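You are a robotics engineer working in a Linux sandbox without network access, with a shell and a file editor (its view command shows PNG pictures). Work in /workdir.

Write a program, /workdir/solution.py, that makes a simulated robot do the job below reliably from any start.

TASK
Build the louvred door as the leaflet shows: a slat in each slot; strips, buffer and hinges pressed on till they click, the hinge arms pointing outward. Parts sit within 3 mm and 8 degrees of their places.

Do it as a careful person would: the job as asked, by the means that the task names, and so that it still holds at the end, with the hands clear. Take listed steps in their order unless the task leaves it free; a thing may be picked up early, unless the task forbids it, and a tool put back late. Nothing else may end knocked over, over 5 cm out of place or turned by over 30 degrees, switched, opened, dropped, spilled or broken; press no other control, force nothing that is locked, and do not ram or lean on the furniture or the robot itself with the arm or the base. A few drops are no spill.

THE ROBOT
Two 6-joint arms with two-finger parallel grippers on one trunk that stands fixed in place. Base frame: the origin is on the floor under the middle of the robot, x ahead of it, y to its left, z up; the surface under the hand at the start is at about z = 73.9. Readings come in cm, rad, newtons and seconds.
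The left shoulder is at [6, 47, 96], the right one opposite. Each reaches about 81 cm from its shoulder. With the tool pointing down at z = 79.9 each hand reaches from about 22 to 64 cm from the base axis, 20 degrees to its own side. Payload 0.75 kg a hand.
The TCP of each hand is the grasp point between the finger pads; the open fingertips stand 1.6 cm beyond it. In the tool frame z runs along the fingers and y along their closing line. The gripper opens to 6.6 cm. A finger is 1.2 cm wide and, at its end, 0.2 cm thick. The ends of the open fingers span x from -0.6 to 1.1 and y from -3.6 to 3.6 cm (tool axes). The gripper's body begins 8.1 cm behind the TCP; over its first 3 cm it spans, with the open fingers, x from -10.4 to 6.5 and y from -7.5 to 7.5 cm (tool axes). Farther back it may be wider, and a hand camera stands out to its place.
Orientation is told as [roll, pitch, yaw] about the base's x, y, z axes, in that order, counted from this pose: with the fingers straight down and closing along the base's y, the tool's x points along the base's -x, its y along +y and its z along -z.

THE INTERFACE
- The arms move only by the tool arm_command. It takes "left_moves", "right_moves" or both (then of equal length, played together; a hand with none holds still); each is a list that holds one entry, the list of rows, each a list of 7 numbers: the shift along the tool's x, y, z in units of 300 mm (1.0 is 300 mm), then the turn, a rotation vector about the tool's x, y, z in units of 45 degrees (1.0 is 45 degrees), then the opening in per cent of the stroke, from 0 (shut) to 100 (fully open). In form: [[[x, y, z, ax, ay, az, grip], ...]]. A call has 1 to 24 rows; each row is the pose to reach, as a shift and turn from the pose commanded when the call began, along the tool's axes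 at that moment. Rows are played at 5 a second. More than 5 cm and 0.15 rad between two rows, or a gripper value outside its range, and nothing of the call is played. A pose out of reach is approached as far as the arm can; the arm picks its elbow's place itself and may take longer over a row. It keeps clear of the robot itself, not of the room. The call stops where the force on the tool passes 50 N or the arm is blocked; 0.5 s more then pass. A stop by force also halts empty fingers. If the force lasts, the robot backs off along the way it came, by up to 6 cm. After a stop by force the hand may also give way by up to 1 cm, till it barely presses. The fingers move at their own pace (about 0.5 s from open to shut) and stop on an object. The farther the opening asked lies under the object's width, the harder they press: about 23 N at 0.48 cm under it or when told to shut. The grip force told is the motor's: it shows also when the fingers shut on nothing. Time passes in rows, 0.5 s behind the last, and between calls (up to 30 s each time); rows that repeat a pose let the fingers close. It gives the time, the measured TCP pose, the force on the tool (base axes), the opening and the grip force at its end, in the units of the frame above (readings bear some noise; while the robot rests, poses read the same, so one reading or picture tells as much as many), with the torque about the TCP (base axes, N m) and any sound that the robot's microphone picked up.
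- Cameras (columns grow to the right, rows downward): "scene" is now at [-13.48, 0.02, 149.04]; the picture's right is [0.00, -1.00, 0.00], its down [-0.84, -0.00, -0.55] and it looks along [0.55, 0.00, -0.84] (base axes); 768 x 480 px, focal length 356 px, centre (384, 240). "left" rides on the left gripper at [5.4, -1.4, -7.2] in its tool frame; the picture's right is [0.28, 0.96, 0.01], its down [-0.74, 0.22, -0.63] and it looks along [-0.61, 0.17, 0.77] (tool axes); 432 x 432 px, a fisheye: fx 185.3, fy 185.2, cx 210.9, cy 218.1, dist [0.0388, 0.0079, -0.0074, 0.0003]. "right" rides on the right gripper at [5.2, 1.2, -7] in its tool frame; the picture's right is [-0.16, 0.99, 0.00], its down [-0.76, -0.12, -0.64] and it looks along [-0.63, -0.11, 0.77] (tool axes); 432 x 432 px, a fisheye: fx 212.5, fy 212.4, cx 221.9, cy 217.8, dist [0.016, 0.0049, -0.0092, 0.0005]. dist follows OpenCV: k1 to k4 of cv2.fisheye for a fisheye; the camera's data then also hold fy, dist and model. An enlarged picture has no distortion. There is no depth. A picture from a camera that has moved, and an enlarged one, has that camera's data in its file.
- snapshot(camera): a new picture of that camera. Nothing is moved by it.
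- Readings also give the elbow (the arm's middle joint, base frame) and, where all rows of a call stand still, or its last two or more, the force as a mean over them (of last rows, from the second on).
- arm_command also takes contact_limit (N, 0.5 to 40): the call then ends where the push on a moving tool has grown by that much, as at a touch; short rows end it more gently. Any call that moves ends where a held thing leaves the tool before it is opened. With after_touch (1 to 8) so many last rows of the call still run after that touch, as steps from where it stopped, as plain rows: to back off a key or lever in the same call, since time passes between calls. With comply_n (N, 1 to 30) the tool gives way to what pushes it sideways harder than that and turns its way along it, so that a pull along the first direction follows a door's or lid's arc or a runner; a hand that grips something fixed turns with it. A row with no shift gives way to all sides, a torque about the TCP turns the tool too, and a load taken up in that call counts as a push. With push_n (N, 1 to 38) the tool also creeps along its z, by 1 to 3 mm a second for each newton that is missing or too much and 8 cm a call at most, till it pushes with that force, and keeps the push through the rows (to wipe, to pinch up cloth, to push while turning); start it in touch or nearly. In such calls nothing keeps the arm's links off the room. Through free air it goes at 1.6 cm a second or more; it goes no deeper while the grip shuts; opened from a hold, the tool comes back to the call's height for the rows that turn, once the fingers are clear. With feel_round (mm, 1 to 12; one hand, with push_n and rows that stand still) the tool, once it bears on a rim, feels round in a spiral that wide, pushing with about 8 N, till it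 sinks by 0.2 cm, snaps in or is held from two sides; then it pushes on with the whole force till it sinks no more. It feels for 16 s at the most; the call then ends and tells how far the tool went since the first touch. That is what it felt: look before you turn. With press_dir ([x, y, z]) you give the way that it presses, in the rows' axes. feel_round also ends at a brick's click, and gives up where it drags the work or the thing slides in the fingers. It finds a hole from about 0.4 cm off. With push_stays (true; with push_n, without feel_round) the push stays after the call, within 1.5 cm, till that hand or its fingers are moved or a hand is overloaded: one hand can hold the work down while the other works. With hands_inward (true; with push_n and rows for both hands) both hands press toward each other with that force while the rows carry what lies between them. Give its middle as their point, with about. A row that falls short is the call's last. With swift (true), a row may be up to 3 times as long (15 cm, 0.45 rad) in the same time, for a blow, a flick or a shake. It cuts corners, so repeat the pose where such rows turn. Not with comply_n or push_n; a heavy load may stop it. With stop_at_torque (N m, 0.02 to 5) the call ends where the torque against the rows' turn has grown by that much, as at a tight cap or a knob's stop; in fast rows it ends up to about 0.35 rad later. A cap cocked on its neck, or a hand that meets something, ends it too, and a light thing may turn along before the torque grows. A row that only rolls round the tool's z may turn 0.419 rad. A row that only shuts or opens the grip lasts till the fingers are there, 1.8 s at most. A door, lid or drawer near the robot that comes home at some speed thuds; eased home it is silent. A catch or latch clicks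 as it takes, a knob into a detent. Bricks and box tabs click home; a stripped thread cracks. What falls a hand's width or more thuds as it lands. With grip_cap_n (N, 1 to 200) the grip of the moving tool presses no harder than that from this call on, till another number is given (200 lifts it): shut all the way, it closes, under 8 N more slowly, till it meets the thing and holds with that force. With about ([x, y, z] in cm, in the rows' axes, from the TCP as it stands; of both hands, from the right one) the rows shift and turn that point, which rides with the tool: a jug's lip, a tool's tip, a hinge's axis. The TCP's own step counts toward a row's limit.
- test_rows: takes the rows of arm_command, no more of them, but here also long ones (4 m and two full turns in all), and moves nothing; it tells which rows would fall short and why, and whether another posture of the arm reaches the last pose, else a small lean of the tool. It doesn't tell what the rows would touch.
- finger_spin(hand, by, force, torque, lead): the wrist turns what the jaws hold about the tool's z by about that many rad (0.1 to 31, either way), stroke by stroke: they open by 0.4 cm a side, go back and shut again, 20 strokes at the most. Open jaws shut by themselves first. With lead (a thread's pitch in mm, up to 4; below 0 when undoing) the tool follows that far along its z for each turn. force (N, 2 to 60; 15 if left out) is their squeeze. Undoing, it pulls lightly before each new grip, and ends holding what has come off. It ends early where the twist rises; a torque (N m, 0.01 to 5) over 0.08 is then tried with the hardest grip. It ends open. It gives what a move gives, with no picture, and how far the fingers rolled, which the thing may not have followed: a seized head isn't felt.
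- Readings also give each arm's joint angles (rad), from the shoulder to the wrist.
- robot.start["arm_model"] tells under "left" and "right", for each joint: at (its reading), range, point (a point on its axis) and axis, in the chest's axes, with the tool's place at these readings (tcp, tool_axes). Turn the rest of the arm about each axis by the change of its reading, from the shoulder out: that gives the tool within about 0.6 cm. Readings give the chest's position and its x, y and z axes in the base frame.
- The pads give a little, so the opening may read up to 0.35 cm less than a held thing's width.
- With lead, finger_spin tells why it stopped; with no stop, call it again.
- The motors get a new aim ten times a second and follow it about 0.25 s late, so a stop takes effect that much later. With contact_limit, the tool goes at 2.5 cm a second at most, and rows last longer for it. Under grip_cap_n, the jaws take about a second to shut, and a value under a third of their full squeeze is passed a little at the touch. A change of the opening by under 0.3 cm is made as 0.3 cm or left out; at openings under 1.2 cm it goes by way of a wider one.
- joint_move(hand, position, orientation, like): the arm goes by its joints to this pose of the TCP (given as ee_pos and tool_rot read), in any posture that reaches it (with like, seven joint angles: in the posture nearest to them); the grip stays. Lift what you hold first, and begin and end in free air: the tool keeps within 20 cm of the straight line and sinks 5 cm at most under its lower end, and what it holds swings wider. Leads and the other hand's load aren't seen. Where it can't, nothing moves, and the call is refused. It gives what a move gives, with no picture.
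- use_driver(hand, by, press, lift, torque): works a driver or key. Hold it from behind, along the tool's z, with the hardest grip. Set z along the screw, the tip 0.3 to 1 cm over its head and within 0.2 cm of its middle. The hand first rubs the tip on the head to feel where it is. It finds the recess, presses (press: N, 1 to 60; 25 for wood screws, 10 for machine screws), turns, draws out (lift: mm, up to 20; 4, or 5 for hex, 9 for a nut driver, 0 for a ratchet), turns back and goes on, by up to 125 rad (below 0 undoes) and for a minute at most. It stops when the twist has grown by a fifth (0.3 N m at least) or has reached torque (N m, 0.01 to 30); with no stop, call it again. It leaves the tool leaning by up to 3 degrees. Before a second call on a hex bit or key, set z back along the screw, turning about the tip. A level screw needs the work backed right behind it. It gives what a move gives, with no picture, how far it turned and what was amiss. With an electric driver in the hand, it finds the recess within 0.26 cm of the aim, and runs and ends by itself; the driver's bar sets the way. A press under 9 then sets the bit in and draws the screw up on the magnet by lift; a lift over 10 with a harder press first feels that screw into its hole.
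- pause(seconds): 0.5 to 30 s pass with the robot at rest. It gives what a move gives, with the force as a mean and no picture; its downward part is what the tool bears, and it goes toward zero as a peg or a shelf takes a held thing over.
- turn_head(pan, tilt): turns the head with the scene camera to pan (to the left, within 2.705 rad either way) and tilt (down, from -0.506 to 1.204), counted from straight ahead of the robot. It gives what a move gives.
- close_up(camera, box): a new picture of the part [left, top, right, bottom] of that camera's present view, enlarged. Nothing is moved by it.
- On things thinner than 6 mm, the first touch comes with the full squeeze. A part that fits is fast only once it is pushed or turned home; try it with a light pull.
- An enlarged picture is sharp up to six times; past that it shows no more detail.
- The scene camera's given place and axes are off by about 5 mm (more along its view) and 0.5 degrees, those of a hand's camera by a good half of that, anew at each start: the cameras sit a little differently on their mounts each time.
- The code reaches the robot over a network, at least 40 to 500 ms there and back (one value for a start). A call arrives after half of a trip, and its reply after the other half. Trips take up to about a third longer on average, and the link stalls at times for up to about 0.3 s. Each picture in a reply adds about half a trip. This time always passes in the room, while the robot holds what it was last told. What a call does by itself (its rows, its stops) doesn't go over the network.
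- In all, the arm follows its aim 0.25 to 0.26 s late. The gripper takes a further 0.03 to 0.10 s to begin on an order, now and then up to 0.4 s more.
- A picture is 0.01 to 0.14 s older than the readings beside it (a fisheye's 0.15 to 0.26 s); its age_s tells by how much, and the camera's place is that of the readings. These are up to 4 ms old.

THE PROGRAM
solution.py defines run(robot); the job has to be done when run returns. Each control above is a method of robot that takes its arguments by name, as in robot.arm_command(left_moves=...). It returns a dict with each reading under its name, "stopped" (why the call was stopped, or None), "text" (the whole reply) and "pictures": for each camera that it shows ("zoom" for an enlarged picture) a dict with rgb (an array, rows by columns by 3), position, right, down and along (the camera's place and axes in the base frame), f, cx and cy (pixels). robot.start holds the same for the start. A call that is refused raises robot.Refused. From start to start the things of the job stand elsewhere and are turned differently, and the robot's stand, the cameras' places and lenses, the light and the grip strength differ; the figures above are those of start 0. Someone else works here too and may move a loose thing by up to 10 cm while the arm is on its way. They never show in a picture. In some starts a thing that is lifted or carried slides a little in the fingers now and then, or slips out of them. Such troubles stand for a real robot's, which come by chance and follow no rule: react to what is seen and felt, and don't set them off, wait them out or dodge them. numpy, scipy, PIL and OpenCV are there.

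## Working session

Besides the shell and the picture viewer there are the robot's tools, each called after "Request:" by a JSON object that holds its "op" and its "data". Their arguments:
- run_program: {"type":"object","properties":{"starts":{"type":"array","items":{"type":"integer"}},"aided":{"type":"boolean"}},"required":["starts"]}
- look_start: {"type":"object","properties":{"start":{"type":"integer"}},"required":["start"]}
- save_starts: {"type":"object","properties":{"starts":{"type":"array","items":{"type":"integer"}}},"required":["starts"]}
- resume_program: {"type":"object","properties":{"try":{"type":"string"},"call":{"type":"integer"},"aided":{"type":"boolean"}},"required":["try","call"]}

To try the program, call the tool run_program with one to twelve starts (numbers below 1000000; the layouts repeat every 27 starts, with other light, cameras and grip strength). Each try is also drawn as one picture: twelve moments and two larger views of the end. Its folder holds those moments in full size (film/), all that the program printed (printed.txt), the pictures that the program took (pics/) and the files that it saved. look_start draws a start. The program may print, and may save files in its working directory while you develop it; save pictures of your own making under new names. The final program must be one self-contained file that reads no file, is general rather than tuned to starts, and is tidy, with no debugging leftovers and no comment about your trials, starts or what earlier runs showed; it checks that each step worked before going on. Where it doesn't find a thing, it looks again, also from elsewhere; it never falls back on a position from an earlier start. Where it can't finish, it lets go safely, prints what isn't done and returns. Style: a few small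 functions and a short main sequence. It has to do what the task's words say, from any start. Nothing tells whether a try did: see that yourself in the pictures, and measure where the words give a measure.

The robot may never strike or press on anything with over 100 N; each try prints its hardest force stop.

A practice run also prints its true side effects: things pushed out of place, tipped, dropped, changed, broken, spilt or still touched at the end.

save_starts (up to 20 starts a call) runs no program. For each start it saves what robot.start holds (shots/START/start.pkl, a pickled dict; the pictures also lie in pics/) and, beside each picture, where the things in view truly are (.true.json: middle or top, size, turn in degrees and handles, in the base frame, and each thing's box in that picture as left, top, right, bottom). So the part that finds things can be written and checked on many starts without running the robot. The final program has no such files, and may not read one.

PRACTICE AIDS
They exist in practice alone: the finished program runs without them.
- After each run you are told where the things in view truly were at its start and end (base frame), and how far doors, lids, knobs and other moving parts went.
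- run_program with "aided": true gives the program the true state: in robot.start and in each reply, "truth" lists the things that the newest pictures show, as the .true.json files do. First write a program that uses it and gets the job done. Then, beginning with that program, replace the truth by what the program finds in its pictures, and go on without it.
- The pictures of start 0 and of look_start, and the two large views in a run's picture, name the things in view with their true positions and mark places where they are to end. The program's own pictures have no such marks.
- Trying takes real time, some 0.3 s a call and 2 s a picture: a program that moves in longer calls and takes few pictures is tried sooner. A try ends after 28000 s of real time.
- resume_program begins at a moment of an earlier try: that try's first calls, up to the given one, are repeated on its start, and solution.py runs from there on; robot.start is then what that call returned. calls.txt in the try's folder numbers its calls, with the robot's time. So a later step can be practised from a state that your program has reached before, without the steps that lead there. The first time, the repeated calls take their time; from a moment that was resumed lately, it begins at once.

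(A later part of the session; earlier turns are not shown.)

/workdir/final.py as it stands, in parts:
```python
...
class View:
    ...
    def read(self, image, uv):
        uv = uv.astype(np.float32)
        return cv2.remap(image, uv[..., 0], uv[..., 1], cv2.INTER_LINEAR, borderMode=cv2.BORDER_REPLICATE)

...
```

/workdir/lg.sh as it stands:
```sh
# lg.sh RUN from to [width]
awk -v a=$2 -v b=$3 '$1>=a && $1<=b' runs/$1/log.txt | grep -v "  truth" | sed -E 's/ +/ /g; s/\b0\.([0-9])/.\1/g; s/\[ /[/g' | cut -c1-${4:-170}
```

Request:
{"op": "run_program", "data": {"starts": [108,110,111,112,114,115,118,119,120,123,124,125], "aided": true}}

```text
start 108: the program ran to its end; ended at 1431 s after 952 calls; force stops 0; side effects: none; picture: runs/034_start108/film.png
truly, at the start (base frame, cm): door frame middle [45.3, -2.9, 76.2], turned -101.0 degrees; louvre slat middle [59.4, 41.9, 76.4], turned 0.0 degrees; louvre slat middle [58.7, 38.8, 76.4], turned 0.0 degrees; louvre slat middle [58.0, 35.8, 76.4], turned 0.0 degrees; louvre slat middle [57.3, 32.8, 76.4], turned 0.0 degrees; louvre slat middle [56.6, 29.8, 76.4], turned 0.0 degrees; louvre slat middle [55.9, 26.7, 76.4], turned 0.0 degrees; louvre slat middle [55.3, 23.7, 76.4], turned 0.0 degrees; louvre slat middle [54.6, 20.7, 76.4], turned 0.0 degrees; cover strip middle [39.6, -25.6, 74.7], turned -4.0 degrees; cover strip middle [60.9, -25.3, 74.7], turned -90.0 degrees; door hinge middle [48.8, -44.0, 75.3], turned 123.0 degrees; door hinge middle [33.1, -43.4, 76.0], turned 67.0 degrees; door buffer middle [40.3, -43.2, 74.7], turned -177.0 degrees; slat rack middle [57.0, 31.3, 74.9], turned -103.0 degrees; hinge holder middle [42.4, -34.7, 74.8], turned -97.0 degrees
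truly, at the end (base frame, cm): door frame middle [45.6, -2.8, 76.2], turned -101.0 degrees; louvre slat middle [47.6, 7.8, 75.8], turned 79.0 degrees; louvre slat middle [47.0, 4.8, 75.8], turned 79.0 degrees; louvre slat middle [46.5, 1.7, 75.8], turned 79.0 degrees; louvre slat middle [45.8, -1.3, 75.8], turned 79.0 degrees; louvre slat middle [45.2, -4.4, 75.8], turned 79.0 degrees; louvre slat middle [44.6, -7.4, 75.8], turned 79.0 degrees; louvre slat middle [44.1, -10.5, 75.8], turned 79.0 degrees; louvre slat middle [43.5, -13.5, 75.8], turned 79.0 degrees; cover strip middle [37.7, -1.3, 78.3], turned 79.0 degrees; cover strip middle [53.5, -4.3, 78.3], turned -101.0 degrees; door hinge middle [59.8, 5.5, 78.4], turned -101.0 degrees; door hinge middle [55.7, -15.8, 78.4], turned -102.0 degrees; door buffer middle [35.2, -0.8, 77.8], turned -149.0 degrees; corner post middle [37.6, 80.3, 82.2], turned -96.0 degrees; plinth clip middle [40.4, -73.9, 76.1], turned -95.0 degrees
The door is built.
real 1358 cpu 157

start 110: the program ran to its end; ended at 1775 s after 1261 calls; force stops 0; side effects: none; picture: runs/034_start110/film.png
truly, at the start (base frame, cm): door frame middle [44.5, -3.1, 77.3], turned -87.0 degrees; louvre slat middle [31.9, 42.9, 77.5], turned 122.0 degrees; louvre slat middle [33.6, 40.1, 77.5], turned 122.0 degrees; louvre slat middle [35.3, 37.4, 77.5], turned 122.0 degrees; louvre slat middle [37.0, 34.7, 77.5], turned 122.0 degrees; louvre slat middle [38.7, 32.0, 77.5], turned 122.0 degrees; louvre slat middle [40.4, 29.3, 77.5], turned 122.0 degrees; louvre slat middle [42.1, 26.5, 77.5], turned 122.0 degrees; louvre slat middle [43.8, 23.8, 77.5], turned 122.0 degrees; cover strip middle [47.5, -26.1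, 75.8], turned 0.0 degrees; cover strip middle [45.9, -45.7, 75.8], turned -1.0 degrees; door hinge middle [69.5, -34.6, 77.1], turned -86.0 degrees; door hinge middle [50.5, -31.8, 76.5], turned -87.0 degrees; door buffer middle [33.8, -30.8, 75.7], turned 35.0 degrees; slat rack middle [37.9, 33.3, 76.0], turned -58.0 degrees; hinge holder middle [46.8, -37.3, 75.8], turned -86.0 degrees
truly, at the end (base frame, cm): door frame middle [44.8, -2.5, 77.3], turned -88.0 degrees; louvre slat middle [44.5, 8.7, 76.8], turned 92.0 degrees; louvre slat middle [44.6, 5.5, 76.8], turned 92.0 degrees; louvre slat middle [44.5, 2.3, 76.8], turned 92.0 degrees; louvre slat middle [44.7, -0.9, 76.8], turned 92.0 degrees; louvre slat middle [44.7, -4.1, 76.8], turned 92.0 degrees; louvre slat middle [45.0, -7.3, 76.8], turned 92.0 degrees; louvre slat middle [44.9, -10.5, 76.8], turned 92.0 degrees; louvre slat middle [45.1, -13.7, 76.8], turned 92.0 degrees; cover strip middle [36.4, -2.7, 79.4], turned 92.0 degrees; cover strip middle [53.1, -2.2, 79.4], turned -88.0 degrees; door hinge middle [57.9, -13.3, 79.6], turned -89.0 degrees; door hinge middle [57.2, 9.1, 79.6], turned -88.0 degrees; door buffer middle [33.7, -2.8, 78.9], turned -9.0 degrees; corner post middle [29.9, 75.6, 82.2], turned -73.0 degrees; cupboard top middle [38.3, 61.1, 78.2], turned -173.0 degrees
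957 F thing is in the right hand's way
The door is built.
real 1731 cpu 198

start 111: the program did not end by itself; ended at 79 s after 57 calls; force stops 0; side effects: none; picture: runs/034_start111/film.png
truly, at the start (base frame, cm): door frame middle [38.6, 0.6, 77.0], turned -16.0 degrees; louvre slat middle [36.1, 35.6, 77.2], turned 81.0 degrees; louvre slat middle [37.4, 33.1, 77.2], turned 81.0 degrees; louvre slat middle [38.7, 30.6, 77.2], turned 81.0 degrees; louvre slat middle [39.9, 28.1, 77.2], turned 81.0 degrees; louvre slat middle [41.2, 25.6, 77.2], turned 81.0 degrees; louvre slat middle [42.4, 23.1, 77.2], turned 81.0 degrees; louvre slat middle [43.7, 20.5, 77.2], turned 81.0 degrees; louvre slat middle [45.0, 18.0, 77.2], turned 81.0 degrees; cover strip middle [32.3, -19.9, 75.7], turned -10.0 degrees; cover strip middle [32.1, -27.4, 75.7], turned -21.0 degrees; door hinge middle [39.4, -45.4, 76.9], turned -50.0 degrees; door hinge middle [49.0, -40.9, 76.9], turned -166.0 degrees; door buffer middle [35.4, -15.2, 75.7], turned -98.0 degrees; hinge holder middle [29.0, -37.2, 75.7], turned -99.0 degrees; slat rack middle [40.5, 26.8, 75.9], turned -63.0 degrees
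truly, at the end (base frame, cm): door frame middle [38.6, 0.6, 77.0], turned -16.0 degrees; louvre slat middle [36.1, 35.6, 77.2], turned 81.0 degrees; louvre slat middle [37.4, 33.1, 77.2], turned 81.0 degrees; louvre slat middle [38.7, 30.6, 77.2], turned 81.0 degrees; louvre slat middle [39.9, 28.1, 77.2], turned 81.0 degrees; louvre slat middle [41.2, 25.6, 77.2], turned 81.0 degrees; louvre slat middle [42.4, 23.1, 77.2], turned 81.0 degrees; louvre slat middle [43.7, 20.5, 77.2], turned 81.0 degrees; louvre slat middle [45.0, 18.0, 77.2], turned 81.0 degrees; cover strip middle [32.3, -19.9, 75.7], turned -10.0 degrees; cover strip middle [32.1, -27.4, 75.7], turned -21.0 degrees; door hinge middle [39.4, -45.4, 76.9], turned -50.0 degrees; door hinge middle [49.0, -40.9, 76.9], turned -166.0 degrees; door buffer middle [35.4, -15.2, 75.7], turned -98.0 degrees; hinge holder middle [29.0, -37.2, 75.7], turned -99.0 degrees; plinth clip middle [27.4, -74.3, 77.0], turned -99.0 degrees

start 112: the program ran to its end; ended at 1819 s after 912 calls; force stops 0; side effects: none; picture: runs/034_start112/film.png
truly, at the start (base frame, cm): door frame middle [41.4, -1.5, 77.1], turned 7.0 degrees; louvre slat middle [23.5, 42.1, 77.3], turned 101.0 degrees; louvre slat middle [25.4, 40.0, 77.3], turned 101.0 degrees; louvre slat middle [27.4, 37.8, 77.3], turned 101.0 degrees; louvre slat middle [29.3, 35.7, 77.3], turned 101.0 degrees; louvre slat middle [31.3, 33.5, 77.3], turned 101.0 degrees; louvre slat middle [33.2, 31.4, 77.3], turned 101.0 degrees; louvre slat middle [35.2, 29.2, 77.3], turned 101.0 degrees; louvre slat middle [37.1, 27.1, 77.3], turned 101.0 degrees; cover strip middle [43.3, -21.1, 75.7], turned 12.0 degrees; cover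 strip middle [45.1, -28.9, 75.7], turned -172.0 degrees; door hinge middle [64.9, -23.2, 76.9], turned -87.0 degrees; door hinge middle [40.2, -46.4, 76.9], turned 109.0 degrees; door buffer middle [67.6, -38.5, 75.7], turned -21.0 degrees; hinge holder middle [46.8, -36.2, 75.8], turned -79.0 degrees; slat rack middle [30.3, 34.6, 75.9], turned -48.0 degrees
truly, at the end (base frame, cm): door frame middle [39.7, 2.6, 77.1], turned 25.0 degrees; louvre slat middle [30.5, -1.8, 76.7], turned 25.0 degrees; louvre slat middle [33.2, -0.6, 76.7], turned 25.0 degrees; louvre slat middle [35.8, 0.7, 76.7], turned 25.0 degrees; louvre slat middle [38.4, 1.9, 76.7], turned 25.0 degrees; louvre slat middle [41.1, 3.2, 76.7], turned 25.0 degrees; louvre slat middle [43.7, 4.4, 76.7], turned 25.0 degrees; louvre slat middle [46.3, 5.7, 76.7], turned 25.0 degrees; louvre slat middle [48.9, 7.0, 76.7], turned 25.0 degrees; cover strip middle [42.9, -4.3, 79.0], turned -154.0 degrees; cover strip middle [36.5, 9.4, 79.0], turned -154.0 degrees; door hinge middle [25.5, 8.6, 79.2], turned 26.0 degrees; door hinge middle [43.9, 17.4, 79.2], turned 26.0 degrees; door buffer middle [44.0, -6.4, 78.6], turned -104.0 degrees; board rest middle [29.7, 61.0, 75.6], turned -93.0 degrees; cupboard top middle [32.9, 66.6, 78.1], turned -180.0 degrees
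The door is built.
real 1619 cpu 154

start 114: the program ran to its end; ended at 1775 s after 1036 calls; force stops 0; side effects: none; picture: runs/034_start114/film.png
truly, at the start (base frame, cm): door frame middle [38.4, -6.8, 76.6], turned -80.0 degrees; louvre slat middle [37.8, 40.9, 76.8], turned 101.0 degrees; louvre slat middle [38.4, 37.8, 76.8], turned 101.0 degrees; louvre slat middle [39.0, 34.7, 76.8], turned 101.0 degrees; louvre slat middle [39.6, 31.6, 76.8], turned 101.0 degrees; louvre slat middle [40.3, 28.5, 76.8], turned 101.0 degrees; louvre slat middle [40.9, 25.4, 76.8], turned 101.0 degrees; louvre slat middle [41.5, 22.3, 76.8], turned 101.0 degrees; louvre slat middle [42.1, 19.1, 76.8], turned 101.0 degrees; cover strip middle [50.4, -27.2, 75.2], turned 10.0 degrees; cover strip middle [50.6, -48.6, 75.2], turned 11.0 degrees; door hinge middle [64.9, -35.2, 75.8], turned 0.0 degrees; door hinge middle [66.8, -29.3, 76.5], turned 77.0 degrees; door buffer middle [53.3, -32.9, 75.1], turned -57.0 degrees; hinge holder middle [48.7, -41.7, 75.2], turned -78.0 degrees; slat rack middle [39.9, 30.0, 75.4], turned -79.0 degrees
truly, at the end (base frame, cm): door frame middle [38.9, -6.5, 76.6], turned -80.0 degrees; louvre slat middle [37.0, 4.4, 76.2], turned 100.0 degrees; louvre slat middle [37.5, 1.3, 76.2], turned 100.0 degrees; louvre slat middle [38.1, -1.8, 76.2], turned 100.0 degrees; louvre slat middle [38.6, -5.0, 76.2], turned 100.0 degrees; louvre slat middle [39.1, -8.1, 76.2], turned 100.0 degrees; louvre slat middle [39.8, -11.2, 76.2], turned 100.0 degrees; louvre slat middle [40.3, -14.3, 76.2], turned 100.0 degrees; louvre slat middle [41.0, -17.4, 76.2], turned 100.0 degrees; cover strip middle [30.8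, -7.9, 78.8], turned 100.0 degrees; cover strip middle [47.0, -5.0, 78.8], turned -80.0 degrees; door hinge middle [53.3, -15.1, 78.9], turned -80.0 degrees; door hinge middle [49.4, 6.7, 78.9], turned -81.0 degrees; door buffer middle [28.2, -8.4, 78.3], turned -71.0 degrees; corner post middle [19.5, 71.1, 81.5], turned -66.0 degrees; cupboard top middle [24.9, 59.4, 77.5], turned -165.0 degrees
868 F hinge is not where it should be
The door is built.
real 1619 cpu 167

start 115: the program ran to its end; ended at 1584 s after 1053 calls; force stops 0; side effects: none; picture: runs/034_start115/film.png
truly, at the start (base frame, cm): door frame middle [38.5, 1.7, 76.7], turned -101.0 degrees; louvre slat middle [53.5, 44.4, 76.9], turned -178.0 degrees; louvre slat middle [52.6, 41.5, 76.9], turned -177.0 degrees; louvre slat middle [53.8, 38.8, 76.9], turned -178.0 degrees; louvre slat middle [54.0, 35.9, 76.9], turned -178.0 degrees; louvre slat middle [54.1, 33.1, 76.9], turned -178.0 degrees; louvre slat middle [54.2, 30.3, 76.9], turned -178.0 degrees; louvre slat middle [54.4, 27.5, 76.9], turned -178.0 degrees; louvre slat middle [54.5, 24.7, 76.9], turned -178.0 degrees; cover strip middle [53.5, -16.5, 75.4], turned -88.0 degrees; cover strip middle [36.9, -20.3, 75.4], turned 13.0 degrees; door hinge middle [30.1, -46.8, 76.5], turned 150.0 degrees; door hinge middle [39.7, -44.7, 76.5], turned -59.0 degrees; door buffer middle [22.7, -30.3, 75.4], turned 90.0 degrees; hinge holder middle [37.1, -31.7, 75.4], turned -62.0 degrees; slat rack middle [54.0, 34.5, 75.6], turned -87.0 degrees
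truly, at the end (base frame, cm): door frame middle [38.6, 1.8, 76.7], turned -101.0 degrees; louvre slat middle [40.5, 11.5, 76.3], turned -101.0 degrees; louvre slat middle [40.0, 8.7, 76.3], turned 79.0 degrees; louvre slat middle [39.5, 5.9, 76.3], turned 79.0 degrees; louvre slat middle [38.8, 3.2, 76.3], turned 79.0 degrees; louvre slat middle [38.2, 0.4, 76.3], turned 79.0 degrees; louvre slat middle [37.7, -2.3, 76.3], turned 79.0 degrees; louvre slat middle [37.3, -5.1, 76.3], turned 79.0 degrees; louvre slat middle [36.7, -7.9, 76.3], turned 79.0 degrees; cover strip middle [45.8, 0.4, 78.6], turned -101.0 degrees; cover strip middle [31.4, 3.3, 78.6], turned 79.0 degrees; door hinge middle [47.6, -10.1, 78.7], turned -102.0 degrees; door hinge middle [51.6, 9.3, 78.7], turned -101.0 degrees; door buffer middle [29.1, 3.8, 78.2], turned 34.0 degrees; plinth clip middle [34.8, -73.3, 76.8], turned -98.0 degrees; leg plate middle [41.6, -74.2, 76.6], turned -98.0 degrees
632 F slat is not where it should be
The door is built.
real 1547 cpu 184

start 118: the program did not end by itself; ended at 87 s after 58 calls; force stops 0; side effects: none; picture: runs/034_start118/film.png
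truly, at the start (base frame, cm): door frame middle [42.2, 2.1, 76.5], turned -88.0 degrees; louvre slat middle [36.7, 46.5, 76.7], turned 167.0 degrees; louvre slat middle [37.2, 43.2, 76.7], turned 168.0 degrees; louvre slat middle [36.6, 40.1, 76.7], turned 168.0 degrees; louvre slat middle [35.9, 37.0, 76.7], turned 168.0 degrees; louvre slat middle [35.2, 34.0, 76.7], turned 168.0 degrees; louvre slat middle [34.5, 30.9, 76.7], turned 168.0 degrees; louvre slat middle [33.8, 27.9, 76.7], turned 168.0 degrees; louvre slat middle [33.1, 24.8, 76.7], turned 168.0 degrees; cover strip middle [49.7, -22.8, 75.0], turned -177.0 degrees; cover strip middle [47.9, -28.3, 75.0], turned 10.0 degrees; door hinge middle [66.8, -39.1, 76.3], turned -117.0 degrees; door hinge middle [27.9, -23.5, 76.3], turned 104.0 degrees; door buffer middle [58.8, -3.7, 75.0], turned -95.0 degrees; slat rack middle [35.5, 35.5, 75.2], turned -103.0 degrees; hinge holder middle [44.0, -39.3, 77.8], turned 102.0 degrees
truly, at the end (base frame, cm): door frame middle [42.2, 2.1, 76.5], turned -88.0 degrees; louvre slat middle [36.7, 46.5, 76.7], turned 167.0 degrees; louvre slat middle [37.2, 43.2, 76.7], turned 168.0 degrees; louvre slat middle [36.6, 40.1, 76.7], turned 168.0 degrees; louvre slat middle [35.9, 37.0, 76.7], turned 168.0 degrees; louvre slat middle [35.2, 34.0, 76.7], turned 168.0 degrees; louvre slat middle [34.5, 30.9, 76.7], turned 168.0 degrees; louvre slat middle [33.8, 27.9, 76.7], turned 168.0 degrees; louvre slat middle [33.1, 24.8, 76.7], turned 168.0 degrees; cover strip middle [49.7, -22.8, 75.0], turned -177.0 degrees; cover strip middle [47.9, -28.3, 75.0], turned 10.0 degrees; door hinge middle [66.8, -39.1, 76.3], turned -117.0 degrees; door hinge middle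 [27.9, -23.5, 76.3], turned 104.0 degrees; cupboard top middle [34.9, 65.9, 77.4], turned -175.0 degrees; board rest middle [34.8, 61.6, 74.8], turned -83.0 degrees; corner post middle [28.8, 79.5, 82.0], turned -85.0 degrees

start 119: the program ran to its end; ended at 1923 s after 1073 calls; force stops 0; side effects: none; picture: runs/034_start119/film.png
truly, at the start (base frame, cm): door frame middle [40.0, 1.6, 75.6], turned -93.0 degrees; louvre slat middle [43.0, 47.3, 75.8], turned 67.0 degrees; louvre slat middle [41.9, 44.5, 75.8], turned 67.0 degrees; louvre slat middle [40.7, 41.8, 75.8], turned 67.0 degrees; louvre slat middle [39.5, 39.0, 75.8], turned 67.0 degrees; louvre slat middle [38.4, 36.3, 75.8], turned 67.0 degrees; louvre slat middle [37.2, 33.5, 75.8], turned 67.0 degrees; louvre slat middle [36.0, 30.7, 75.8], turned 67.0 degrees; louvre slat middle [34.9, 28.0, 75.8], turned 67.0 degrees; cover strip middle [44.7, -19.4, 74.2], turned 2.0 degrees; cover strip middle [51.6, -24.4, 74.2], turned -176.0 degrees; door hinge middle [37.4, -38.5, 75.4], turned -63.0 degrees; door hinge middle [63.3, -35.1, 75.4], turned -147.0 degrees; door buffer middle [24.5, -21.9, 74.2], turned -125.0 degrees; slat rack middle [39.0, 37.6, 74.4], turned -113.0 degrees; leaflet middle [73.0, 9.7, 86.0], turned -96.0 degrees
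truly, at the end (base frame, cm): door frame middle [40.0, 1.6, 75.6], turned -93.0 degrees; louvre slat middle [40.7, 12.1, 75.2], turned -93.0 degrees; louvre slat middle [40.5, 9.1, 75.2], turned 87.0 degrees; louvre slat middle [40.3, 6.1, 75.2], turned 87.0 degrees; louvre slat middle [40.1, 3.1, 75.2], turned 87.0 degrees; louvre slat middle [39.9, 0.1, 75.2], turned 87.0 degrees; louvre slat middle [39.7, -2.9, 75.2], turned 87.0 degrees; louvre slat middle [39.6, -5.9, 75.2], turned 87.0 degrees; louvre slat middle [39.5, -8.9, 75.2], turned 87.0 degrees; cover strip middle [32.2, 2.1, 77.6], turned 87.0 degrees; cover strip middle [47.8, 1.2, 77.6], turned -93.0 degrees; door hinge middle [51.3, -9.5, 77.7], turned -93.0 degrees; door hinge middle [52.5, 11.4, 77.7], turned -93.0 degrees; door buffer middle [29.7, 2.2, 77.1], turned 104.0 degrees; slat rack middle [38.9, 37.6, 74.4], turned -113.0 degrees; cupboard top middle [41.1, 70.6, 76.6], turned 173.0 degrees
The door is built.
real 1730 cpu 184

start 120: the program ran to its end; ended at 1526 s after 854 calls; force stops 0; side effects: none; picture: runs/034_start120/film.png
truly, at the start (base frame, cm): door frame middle [48.0, 3.8, 76.6], turned 178.0 degrees; louvre slat middle [48.6, 50.4, 76.8], turned 97.0 degrees; louvre slat middle [48.6, 47.2, 76.8], turned 97.0 degrees; louvre slat middle [48.5, 44.0, 76.8], turned 97.0 degrees; louvre slat middle [48.5, 40.8, 76.8], turned 97.0 degrees; louvre slat middle [48.5, 37.6, 76.8], turned 97.0 degrees; louvre slat middle [48.4, 34.5, 76.8], turned 97.0 degrees; louvre slat middle [48.4, 31.3, 76.8], turned 97.0 degrees; louvre slat middle [48.3, 28.1, 76.8], turned 97.0 degrees; cover strip middle [70.3, -20.3, 75.1], turned 89.0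 degrees; cover strip middle [51.0, -23.4, 75.1], turned 3.0 degrees; door hinge middle [34.6, -29.9, 75.8], turned 6.0 degrees; door hinge middle [44.8, -42.6, 76.5], turned -1.0 degrees; door buffer middle [54.3, -16.1, 75.1], turned -109.0 degrees; hinge holder middle [52.0, -33.7, 75.2], turned -83.0 degrees; slat rack middle [48.5, 39.2, 75.3], turned -91.0 degrees
truly, at the end (base frame, cm): door frame middle [48.1, 3.6, 76.6], turned 178.0 degrees; louvre slat middle [59.2, 3.4, 76.2], turned 178.0 degrees; louvre slat middle [56.0, 3.5, 76.2], turned 178.0 degrees; louvre slat middle [52.8, 3.5, 76.2], turned 178.0 degrees; louvre slat middle [49.6, 3.6, 76.2], turned 178.0 degrees; louvre slat middle [46.5, 3.7, 76.2], turned 178.0 degrees; louvre slat middle [43.3, 3.9, 76.2], turned 178.0 degrees; louvre slat middle [40.1, 4.0, 76.2], turned 178.0 degrees; louvre slat middle [36.9, 3.9, 76.2], turned 178.0 degrees; cover strip middle [47.8, -4.6, 78.7], turned -2.0 degrees; cover strip middle [48.3, 11.9, 78.7], turned 178.0 degrees; door hinge middle [58.8, -9.4, 78.9], turned 178.0 degrees; door hinge middle [36.6, -8.7, 78.9], turned 178.0 degrees; door buffer middle [48.4, 14.5, 78.3], turned -71.0 degrees; cupboard top middle [39.2, 67.5, 77.5], turned -177.0 degrees; board rest middle [40.1, 64.2, 75.0], turned -84.0 degrees
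568 F strip is not where it should be
The door is built.
real 1380 cpu 162

start 123: the program ran to its end; ended at 1298 s after 904 calls; force stops 0; side effects: none; picture: runs/034_start123/film.png
truly, at the start (base frame, cm): door frame middle [43.6, 1.0, 75.2], turned -172.0 degrees; louvre slat middle [48.1, 45.5, 75.4], turned 0.0 degrees; louvre slat middle [48.1, 42.6, 75.4], turned 0.0 degrees; louvre slat middle [48.1, 39.7, 75.4], turned 0.0 degrees; louvre slat middle [48.1, 36.8, 75.4], turned 0.0 degrees; louvre slat middle [48.1, 33.9, 75.4], turned 0.0 degrees; louvre slat middle [48.1, 31.0, 75.4], turned 0.0 degrees; louvre slat middle [48.1, 28.1, 75.4], turned 0.0 degrees; louvre slat middle [48.2, 25.2, 75.4], turned 0.0 degrees; cover strip middle [43.2, -19.3, 73.8], turned 5.0 degrees; cover strip middle [48.7, -26.2, 73.8], turned 3.0 degrees; door hinge middle [26.0, -35.3, 74.3], turned 47.0 degrees; door hinge middle [41.1, -44.1, 75.0], turned 121.0 degrees; door buffer middle [60.3, -34.9, 73.8], turned -119.0 degrees; slat rack middle [48.1, 35.3, 74.0], turned -90.0 degrees; hinge holder middle [42.9, -33.6, 73.9], turned -93.0 degrees
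truly, at the end (base frame, cm): door frame middle [43.7, 0.9, 75.2], turned -172.0 degrees; louvre slat middle [53.6, 2.4, 74.8], turned -172.0 degrees; louvre slat middle [50.8, 2.0, 74.8], turned -172.0 degrees; louvre slat middle [47.9, 1.5, 74.8], turned -172.0 degrees; louvre slat middle [45.0, 1.2, 74.8], turned -172.0 degrees; louvre slat middle [42.2, 0.8, 74.8], turned -172.0 degrees; louvre slat middle [39.3, 0.2, 74.8], turned -172.0 degrees; louvre slat middle [36.5, -0.1, 74.8], turned -172.0 degrees; louvre slat middle [33.6, -0.5, 74.8], turned -172.0 degrees; cover strip middle [42.6, 8.4, 77.1], turned 9.0 degrees; cover strip middle [44.8, -6.5, 77.1], turned -171.0 degrees; door hinge middle [55.4, -9.0, 77.3], turned -172.0 degrees; door hinge middle [35.4, -12.0, 77.3], turned -171.0 degrees; door buffer middle [42.2, 10.8, 76.7], turned -105.0 degrees; plinth clip middle [41.2, -71.5, 75.2], turned -96.0 degrees
The door is built.
real 1261 cpu 156

start 124: the program ran to its end; ended at 1351 s after 842 calls; force stops 0; side effects: lv slat0 is still touched; lv slat1 is still touched; picture: runs/034_start124/film.png
truly, at the start (base frame, cm): door frame middle [41.1, 10.6, 75.8], turned -84.0 degrees; louvre slat middle [32.6, 53.8, 76.0], turned 96.0 degrees; louvre slat middle [34.1, 51.3, 76.0], turned 96.0 degrees; louvre slat middle [35.7, 48.7, 76.0], turned 96.0 degrees; louvre slat middle [37.2, 46.2, 76.0], turned 96.0 degrees; louvre slat middle [38.7, 43.6, 76.0], turned 96.0 degrees; louvre slat middle [40.2, 41.1, 76.0], turned 96.0 degrees; louvre slat middle [41.7, 38.5, 76.0], turned 96.0 degrees; louvre slat middle [43.3, 36.0, 76.0], turned 96.0 degrees; cover strip middle [47.1, -9.4, 74.5], turned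 7.0 degrees; cover strip middle [47.3, -16.7, 74.5], turned 3.0 degrees; door hinge middle [69.5, -27.9, 75.7], turned 129.0 degrees; door hinge middle [35.9, -33.9, 75.0], turned 111.0 degrees; door buffer middle [52.1, -34.6, 74.4], turned 62.0 degrees; slat rack middle [37.9, 44.9, 74.6], turned -59.0 degrees; leaflet middle [70.9, 25.0, 86.8], turned -94.0 degrees
truly, at the end (base frame, cm): door frame middle [44.0, 14.6, 75.8], turned -68.0 degrees; louvre slat middle [25.6, 53.1, 106.3], turned 63.0 degrees; louvre slat middle [26.4, 54.5, 107.4], turned 105.0 degrees; louvre slat middle [42.3, 18.7, 75.5], turned -68.0 degrees; louvre slat middle [43.4, 16.0, 75.5], turned 112.0 degrees; louvre slat middle [44.6, 13.2, 75.5], turned 112.0 degrees; louvre slat middle [45.7, 10.5, 75.5], turned 112.0 degrees; louvre slat middle [46.9, 7.7, 75.5], turned 112.0 degrees; louvre slat middle [47.9, 5.0, 75.5], turned 112.0 degrees; cover strip middle [47.1, -9.4, 74.5], turned 7.0 degrees; cover strip middle [47.3, -16.7, 74.5], turned 3.0 degrees; door hinge middle [69.5, -27.9, 75.7], turned 129.0 degrees; door hinge middle [35.9, -33.9, 75.0], turned 111.0 degrees; door buffer middle [52.1, -34.6, 74.4], turned 62.0 degrees; slat rack middle [38.0, 44.9, 74.6], turned -59.0 degrees; cupboard top middle [36.7, 75.6, 76.9], turned -174.0 degrees
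607 F slat is not where it should be
671 F slat is not where it should be
712 F thing is in the left hand's way
742 F left arm stopped: stopped in row 6 (left
762 F slat is not where it should be
784 F slat is not where it should be
797 F e is no room to lay the slat down
815 F slat is not where it should be
837 F slat is not where it should be
Stopped: the slat is not where it should be.
Not done: 1 x slat, 2 x strip, 2 x hinge, 1 x buffer
real 1401 cpu 241

start 125: the program ran to its end; ended at 1895 s after 1085 calls; force stops 0; side effects: none; picture: runs/034_start125/film.png
truly, at the start (base frame, cm): door frame middle [44.2, 2.8, 75.5], turned -96.0 degrees; louvre slat middle [42.3, 47.5, 75.7], turned 157.0 degrees; louvre slat middle [41.5, 44.7, 75.7], turned 157.0 degrees; louvre slat middle [40.4, 42.0, 75.7], turned 157.0 degrees; louvre slat middle [39.2, 39.3, 75.7], turned 157.0 degrees; louvre slat middle [38.1, 36.7, 75.7], turned 157.0 degrees; louvre slat middle [37.0, 34.0, 75.7], turned 157.0 degrees; louvre slat middle [35.8, 31.3, 75.7], turned 157.0 degrees; louvre slat middle [34.7, 28.7, 75.7], turned 157.0 degrees; cover strip middle [41.1, -18.5, 74.2], turned 1.0 degrees; cover strip middle [39.5, -22.4, 74.2], turned -178.0 degrees; door hinge middle [35.5, -40.5, 75.4], turned -120.0 degrees; door hinge middle [66.5, -31.3, 75.4], turned 41.0 degrees; door buffer middle [57.8, -13.5, 74.3], turned -163.0 degrees; hinge holder middle [38.4, -31.9, 74.2], turned -94.0 degrees; slat rack middle [38.7, 38.0, 74.4], turned -113.0 degrees
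truly, at the end (base frame, cm): door frame middle [42.6, 5.8, 75.5], turned -110.0 degrees; louvre slat middle [45.0, 12.6, 75.2], turned 70.0 degrees; louvre slat middle [43.9, 9.9, 75.2], turned 70.0 degrees; louvre slat middle [43.0, 7.1, 75.2], turned 70.0 degrees; louvre slat middle [46.0, 15.3, 75.2], turned -110.0 degrees; louvre slat middle [42.1, 4.4, 75.2], turned 70.0 degrees; louvre slat middle [41.1, 1.7, 75.2], turned 70.0 degrees; louvre slat middle [40.1, -1.1, 75.2], turned 70.0 degrees; louvre slat middle [39.1, -3.8, 75.2], turned 70.0 degrees; cover strip middle [35.5, 8.3, 77.5], turned 71.0 degrees; cover strip middle [49.7, 3.3, 77.5], turned -109.0 degrees; door hinge middle [50.1, -7.6, 77.6], turned -109.0 degrees; door hinge middle [56.9, 11.5, 77.6], turned -108.0 degrees; door buffer middle [33.2, 9.1, 77.0], turned 85.0 degrees; plinth clip middle [39.5, -68.6, 75.7], turned -94.0 degrees; slat rack middle [38.6, 37.8, 74.4], turned -113.0 degrees
652 F slat is not where it should be
The door is built.
real 1799 cpu 219
```

```bash
cd /workdir; for s in 111 118; do cat runs/034_start$s/printed.txt | tail -20; tail -4 runs/034_start$s/log.txt | cut -c1-200; ls runs/034_start$s; done; free -g; nproc
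```

```text
  50 calibrated [ 0.006  0.005 -0.     0.007 -0.013 -0.057 -0.002  0.002  0.     0.014 -0.028  0.003  0.218  0.339  0.443  0.005 -0.005  0.003 -0.494  0.281  0.949  0.001 -0.015] 0.94 74.81 [39.048  0
  57 frame [0.32, 0.36, 0.38, 0.66, 0.81] 0.94 [39.047  0.817 77.994  0.     0.    -0.275]
  57 find racked slat 8 ['*91', '*91', '*90', '*86', '*86', '*84', '*82', '66', '*62', '62', '60'] [41.6 25.8 77.1] [40.4 28.3 77.1] [36.6 35.8 77.1]
  57 find strip 4 ['*76', '*76', '63', '62', '61', '61', '59'] [ 32.7 -27.2  74.8] [ 32.8 -19.8  74.8]
calls.txt
film
film.png
log.txt
pics
printed.txt
solution.py
  51 calibrated [ 0.019 -0.011  0.005 -0.062  0.002  0.013 -0.03  -0.01   0.007  0.064  0.024 -0.052 -0.143 -0.067 -1.219  0.004  0.003 -0.002 -0.074 -0.13   0.705  0.001  0.008] 1.04 74.38 [42.102  1
  58 frame [0.48, 0.61, 0.75, 0.94] 1.04 [42.096  1.894 77.92   0.     0.    -1.53 ]
  58 find racked slat 8 ['*89', '*86', '*85', '*85', '*85', '*83', '*82', '*81', '46', '46', '45'] [35.9 36.9 76.8] [33.8 27.7 76.8] [34.5 30.8 76.8]
  58 find strip 4 ['*84', '*78', '48', '48', '46', '46', '44'] [ 47.7 -28.4  74.4] [ 49.6 -23.   74.4]
calls.txt
film
film.png
log.txt
pics
printed.txt
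solution.py
               total        used        free      shared  buff/cache   available
Mem:               3           0           2           0           1           3
Swap:              0           0           0
2
```

```bash
cd /workdir && grep "=====" runs/034_start124/log.txt | tr '\n' ' '; sh lg.sh 034_start124 530 800 175 | grep -v "find [sbh][tuoi]"
```

```text
  59 ===== slat 0  131 ===== slat 1  202 ===== slat 2  275 ===== slat 3  376 ===== slat 4  450 ===== slat 5  503 ===== slat 6  556 ===== slat 7  531 err 4.31 [.029 .09 -.089 -.003 .002 -.002] 1.21
 536 look hover [.82] 60/69 47/71 67/71 w66 | 123/142 285/338 179/189 w84 like .67 [-0. -.02 -.03 .01 -0. 0. ] [0. 0. -0. -0. -0. -0.]
 536 misfit 4.49 .08 [.064 .024 4.472 .002 .002 .001]
 540 err 3.86 [-.082 .064 -.151 -.004 .002 -.004] 1.23
 541 rel 3.31 [-.016 .032 3.483 .006 .001 -.004] [1.6 -3.5 3.3]
 542 rel 2.86 [.031 .003 2.992 .005 -.001 -.004] [2.1 -3.1 3.4]
 543 rel 2.41 [.009 .014 2.657 .007 .002 -.005] [.2 -2.8 4.8]
 548 look in [.84] 54/65 48/65 60/62 w73 | 94/123 295/326 164/175 w76 like .58 [.01 -.03 -.04 .01 0. 0. ] [-.01 -.01 0. -0. -0. -0. ]
 548 misfit 2.73 .07 [.033 -.017 2.657 .01 .001 -.004]
 548 depth [1. 1.3 1.6]
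 556 look seated [.83] 68/80 21/37 59/60 w60 | 140/171 322/365 201/211 w81 like .79 [.01 -.04 -.02 .01 0. -0. ] [.02 .01 -0. 0. -0. 0. ]
 556 misfit .03 .07 [.047 -.019 .015 0. .007 -.001]
 556 ===== slat 7
 556 pick left w0.6 at [0. 0. .8] z[0. -.3 -1. ] x[-0. -1. .3] 1.52 0 [0. 0. 0.]
 563 look pick [.85] 95/120 96/102 w77 like 1.0 [.04 .03 -.05 -0. -.01 -0. ]
 567 err 0 [-.066 -.016 -.085 -0. -.001 0. ] 2.18
 568 closed .49 .6
 572 look lifted [.92] 63/68 86/92 w90 like .86 [.08 -.02 .06 -.01 .01 -0. ]
 572 bring 1.16 9.02 0
 574 witness 8 2.98
 578 err 5.31 [-.16 .208 .169 .007 -.007 -.001] 1.29
 583 look hover [.84] 56/68 96/119 69/74 w80 | 112/128 261/310 167/178 w84 like .56 [.04 -.02 -.09 .02 -.02 -0. ] [-.01 -0. 0. -0. 0. 0. ]
 583 misfit 5.43 .28 [.179 -.071 5.241 -.023 .025 .007]
 585 err 4.31 [-.013 .025 -.052 -.003 .004 .005] 1.37
 590 look hover [.85] 59/70 95/119 66/70 w79 | 105/123 215/252 169/180 w84 like .69 [-.01 -.02 .02 .01 -.01 0. ] [0. -0. -.01 0. 0. -0. ]
 590 misfit 4.4 .13 [.049 -.044 4.347 -.006 .003 -.009]
 591 err 3.86 [.037 -.052 .043 -.002 -.001 -.006] 1.4
 592 rel 3.31 [-.143 .199 3.593 .003 -.002 .004] [1.1 -3.8 3.6]
 593 rel 2.86 [-.094 .246 3.305 .01 -.004 .009] [3. -4.3 3.6]
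 594 rel 2.41 [-.168 .252 2.838 .017 .001 .008] [5.3 -8.6 4.7]
 599 look in [.71] 45/72 56/86 55/63 w64 | 90/110 208/241 153/163 w81 like .54 [-.03 0. .2 .03 -0. -.01] [0. -0. .01 -0. 0. -0. ]
 599 misfit 2.72 .42 [-.12 .251 2.593 .016 .019 .021]
 599 depth [.4 .7 1. 1.3 1.6]
 607 look seated [.34] 34/96 33/48 7/74 w17 | 163/209 265/313 233/256 w78 like .1 [.38 .31 .43 -0. -0. -.07] [.02 .01 -.03 -0. -0. -0. ]
 607 FAILED the slat is not where it should be
 618 frame [.3, .36, .69, .88] .99 [41.099 10.843 77.131 0. 0. -1.453]
 618 find racked slat 1 ['12', '11', '8', '8']
 618 find slat 3 ['0', '0']
 618 witness 72 4.37
 621 witness 274 6.13
 629 look seated [.38] 50/86 20/87 27/83 w28 | 356/485 176/228 275/299 w73 like .0 [-.15 1.19 .21 .01 .02 -0. ] [.02 .01 -.02 -0. -0. -0. ]
 640 find slat 1 ['*82', '63', '49', '47'] [40.8 20.4 75.9]
 640 pick left w3.2 at [.2 2.5 0. ] z[1. -.3 -0. ] x[-.3 -1. -0. ] 40.08 7 [.049 .014 -.172]
 642 pick left w3.0 at [-14.8 0. -.5] z[0. -.3 -1. ] x[-0. -1. .3] .66 0 [0. 0. 0.]
 642 pick right w3.0 at [14.8 0. -.5] z[0. .3 -1. ] x[-0. 1. .3] 1.9 0 [0. 0. 0.]
 642 pick left w3.2 at [.2 2.5 0. ] z[.9 -.5 -0. ] x[-.5 -.9 -0. ] 18.0 7 [-.261 -.114 -.093]
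 642 pick left w3.2 at [.2 2.5 0. ] z[1. -.3 -0. ] x[-.3 -1. -0. ] 14.27 2 [.087 -.01 -.157]
 642 pick left w3.2 at [.2 -2.5 0. ] z[.9 -.5 -0. ] x[-.5 -.9 -0. ] 14.48 0 [0. 0. 0.]
 642 pick left w3.2 at [.2 2.5 0. ] z[.9 -.5 -0. ] x[-.5 -.9 -0. ] 16.67 14 [-.237 -.089 -.12 ]
 642 make room 40.08 [18. 14. 14. 17.]
 648 look pick [.91] 249/276 469/508 w89 like .6 [0. 0. -0. 0. 0. 0.]
 652 err 0 [.078 -.054 -.029 -.005 -.002 .001] 1.22
 653 closed 2.94 3.0
 665 frame [.36, .57, .71, .89] .99 [44.504 12.58 77.111 -0. -.001 -1.165]
 665 pick left w3.2 at [.2 -2.5 0. ] z[.9 .5 -0. ] x[.5 -.9 -0. ] 12.17 0 [0. 0. 0.]
 671 look pick [.25] 32/111 12/66 w25 like .73 [.04 .04 -.08 0. 0. -.02]
 671 FAILED the slat is not where it should be
 681 frame [.29, .48, .57, .7, .71, .89] .99 [44.489 12.579 77.131 0. 0. -1.164]
 681 find racked slat 1 ['13', '11', '11', '10']
 681 find slat 3 ['9', '0']
 681 witness 62 4.94
 684 witness 153 5.61
 691 look seated [.29] 25/87 41/86 8/84 w16 | 215/276 183/226 252/287 w77 like .47 [.02 .17 .28 0. -.01 .02] [.02 .01 -.02 -0. -0. -0. ]
 702 find slat 1 ['*84', '49', '48', '20'] [41.4 22. 75.9]
 702 pick left w3.2 at [.2 -2.5 0. ] z[1. 0. -0.] x[0. -1. -0.] 42.92 8 [.028 -.01 -.079]
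 703 pick left w3.0 at [-14.8 0. -.5] z[0. -0. -1.] x[-0. 1. -0.] .96 0 [0. 0. 0.]
 703 pick right w3.0 at [14.8 0. -.5] z[0. .5 -.9] x[-0. -.9 -.5] 3.54 0 [0. 0. 0.]
 703 make room 42.92 []
 703 pick left w3.2 at [.2 -2.5 0. ] z[.9 .5 -0. ] x[.5 -.9 -0. ] 42.01 49 [.398 .026 -.372]
 709 look pick [.92] 111/123 97/100 w86 like .98 [-.03 .01 .02 .01 0. -0. ]
 712 FAILED something is in the left hand's way
 722 frame [.3, .57, .7, .89] .99 [44.505 12.584 77.11 -0. -.001 -1.164]
 722 find racked slat 1 ['13', '11', '11', '10']
 722 find slat 3 ['0', '0']
 729 find slat 1 ['*88', '87', '86', '78'] [41.3 22.1 75.9]
 729 pick left w3.2 at [.2 2.5 0. ] z[1. -.3 -0. ] x[-.3 -1. -0. ] 41.6 40 [.345 -.119 .324]
 730 pick left w3.0 at [-14.8 0. -.5] z[0. .5 -.9] x[-0. -.9 -.5] 1.75 0 [0. 0. 0.]
 730 pick right w3.0 at [14.8 0. -.5] z[0. .3 -1. ] x[-0. 1. .3] 2.89 0 [0. 0. 0.]
 730 make room 41.6 []
 730 pick left w3.2 at [.2 -2.5 0. ] z[1. .3 -0. ] x[.3 -1. -0. ] 46.18 35 [.039 .116 -.116]
 736 look pick [.91] 117/128 37/40 w89 like .98 [-.08 -0. .02 0. 0. 0. ]
 740 err 0 [.156 .027 -.717 -.004 .007 .004] 1.7
 741 closed 2.99 3.2
 742 TEXT ['stopped in row 6 (left hand): the held thing left the tool; the commanded pose is now the measured one'] []
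 742 FAILED the left arm stopped: stopped in row 6 (left hand): the held thing left the tool; the commanded pose is now the measured one
 753 frame [.3, .31, .73, .92] .99 [44.055 14.844 77.11 -0. -.001 -1.177]
 753 find racked slat 0 ['13', '11', '11']
 753 bring inf 8.79 16
 753 swap w0.6 at [0. -2.5 .8] z[0. .5 -.9] x[-0. -.9 -.5]
 762 look meet [.38, .38] 26/62 32/102 38/87 w35 like .43 [-.1 .04 -.14 -.01 -0. 0. ]
 762 FAILED the slat is not where it should be
 774 frame [.31, .6, .72, .93] .99 [44.055 14.849 77.111 -0. -.001 -1.177]
 774 find racked slat 0 ['14', '12', '11']
 774 bring inf 8.79 20
 774 swap w0.6 at [0. -2.5 .8] z[0. .5 -.9] x[-0. -.9 -.5]
 784 look meet [.42, .29] 19/63 46/108 45/94 w30 like .39 [.03 .01 -.05 .01 0. -.01]
 784 FAILED the slat is not where it should be
 797 frame [.25, .56, .72, .92] .99 [44.04 14.843 77.131 0. 0. -1.177]
 797 find racked slat 0 ['11', '11', '11']
 797 FAILED there is no room to lay the slat down
```

View /workdir/v.png

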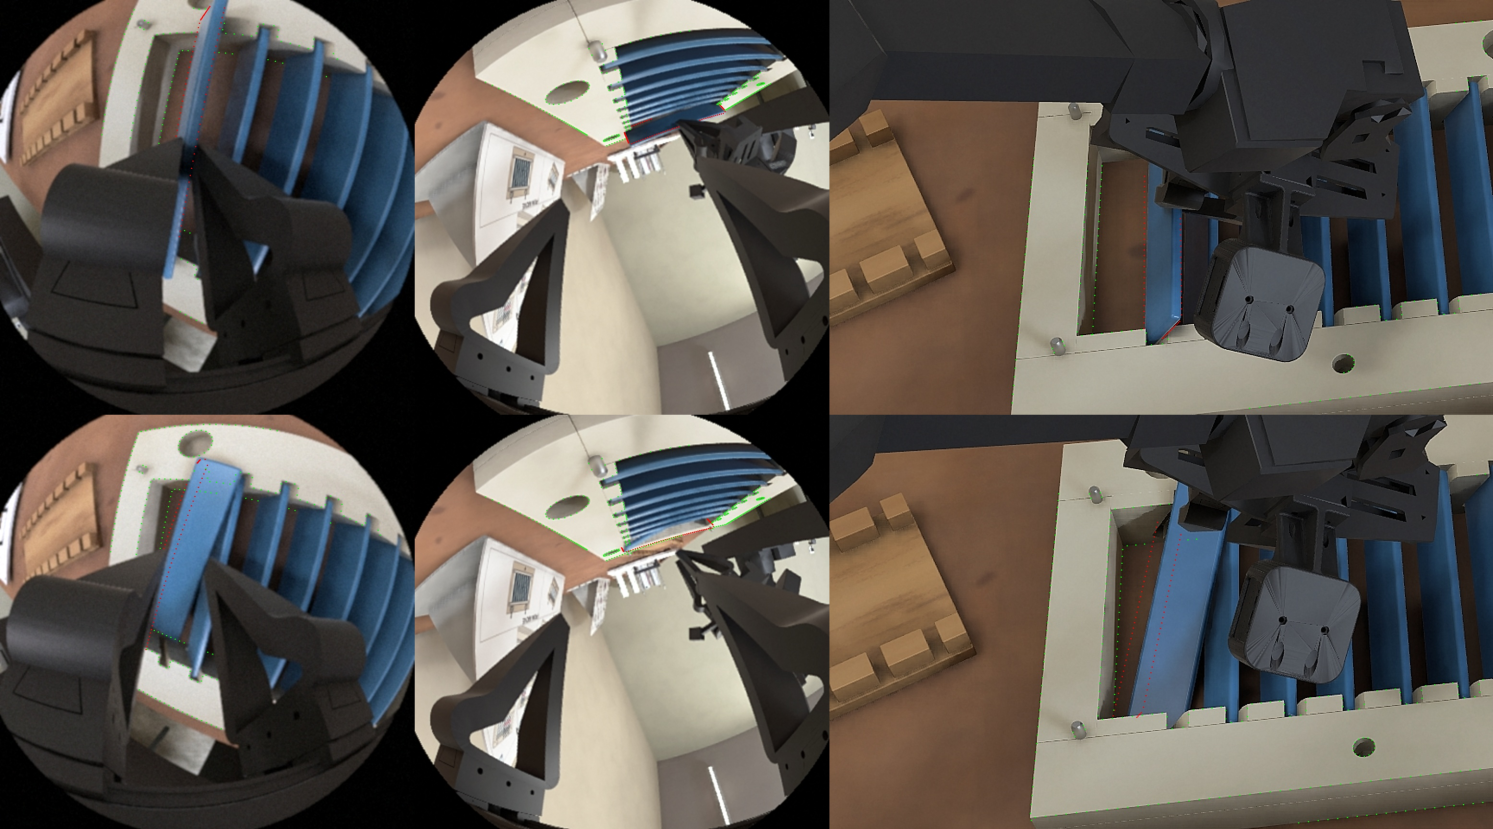

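```bash
cd /workdir && cat > t61.py <<'E'
import glob,re,numpy as np
rows=[]
for f in sorted(glob.glob('runs/0[23][1-48]_start*/log.txt')):
    L=open(f).read().split('\n')
    for i,l in enumerate(L):
        if '  depth [' in l and 'misfit' in L[i-1] and 'look in' in L[i-2]:
            num=lambda s:[float(x) for x in re.findall(r'-?\d+\.?\d*',s)]
            m=num(L[i-1].split('misfit')[1]); lk=num(L[i-2].split('look in')[1].split(']')[0])
            j=max(k for k in range(i) if 'look hover' in L[k]); hv=num(L[j].split('hover')[1].split(']')[0])
            rel=[num(L[k].split('rel')[1])[1:7] for k in range(j,i) if ' rel ' in L[k]]
            nxt=' '.join(L[i+1:i+4]); bad='FAILED' in nxt and 'DROP' not in nxt
            rows.append((f[5:-8],l.split()[0],m[1],m[3],max(lk)-max(hv),rel[0][1],rel[0][0],bad))
A=np.array([r[2:] for r in rows],float); print(len(A),A[:,-1].sum())
for k,n in enumerate(('aside','y','dmatch','rel y','rel x')): print(n,np.quantile(np.abs(A[:,k]) if k!=2 else -A[:,k],[.5,.8,.9,.95,.98,1]).round(2))
for r in rows:
    if r[-1] or r[2]>.33 or r[4]<-.11: print(*[round(x,2) if isinstance(x,float) else x for x in r])
E
python t61.py
```

```text
410 5.0
aside [0.08 0.12 0.13 0.14 0.17 0.5 ]
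y [0.08 2.31 2.56 2.7  2.76 3.38]
dmatch [-0.0e+00  4.0e-02  7.0e-02  1.0e-01  8.5e-01  5.0e+01]
rel y [0.06 0.11 0.14 0.16 0.2  0.24]
rel x [0.06 0.11 0.15 0.18 0.22 0.39]
021_start0 113 0.07 -2.65 -36.0 0.09 0.09 False
021_start0 172 0.07 -2.69 -45.0 -0.11 0.09 False
021_start0 232 0.05 -2.63 -12.0 -0.01 0.03 False
021_start0 352 0.08 -2.64 -2.0 0.09 -0.03 False
021_start3 485 -0.0 2.28 -3.0 0.11 0.02 False
021_start5 109 0.03 2.3 -37.0 0.16 0.18 False
021_start5 146 0.0 2.31 -50.0 0.03 0.01 False
021_start5 374 0.01 2.43 -1.0 0.02 -0.3 False
021_start6 115 0.05 -2.99 -42.0 0.14 -0.02 False
022_start2 538 0.5 -3.38 0.02 0.22 0.26 True
022_start3 374 -0.07 -2.31 -0.19 -0.11 0.01 False
022_start4 345 0.02 2.21 -0.17 -0.09 -0.04 False
022_start4 381 0.01 2.27 -0.16 -0.04 -0.03 False
028_start44 716 0.09 -0.04 -0.12 -0.05 0.11 False
033_start62 568 0.07 -0.06 -0.01 -0.15 0.17 True
033_start93 377 0.1 -0.04 -0.12 -0.04 -0.12 False
034_start115 624 0.1 -0.03 0.02 0.01 -0.06 True
034_start124 599 0.42 0.25 -0.14 0.2 -0.14 True
034_start125 644 0.19 0.11 -0.1 -0.11 -0.14 True
```

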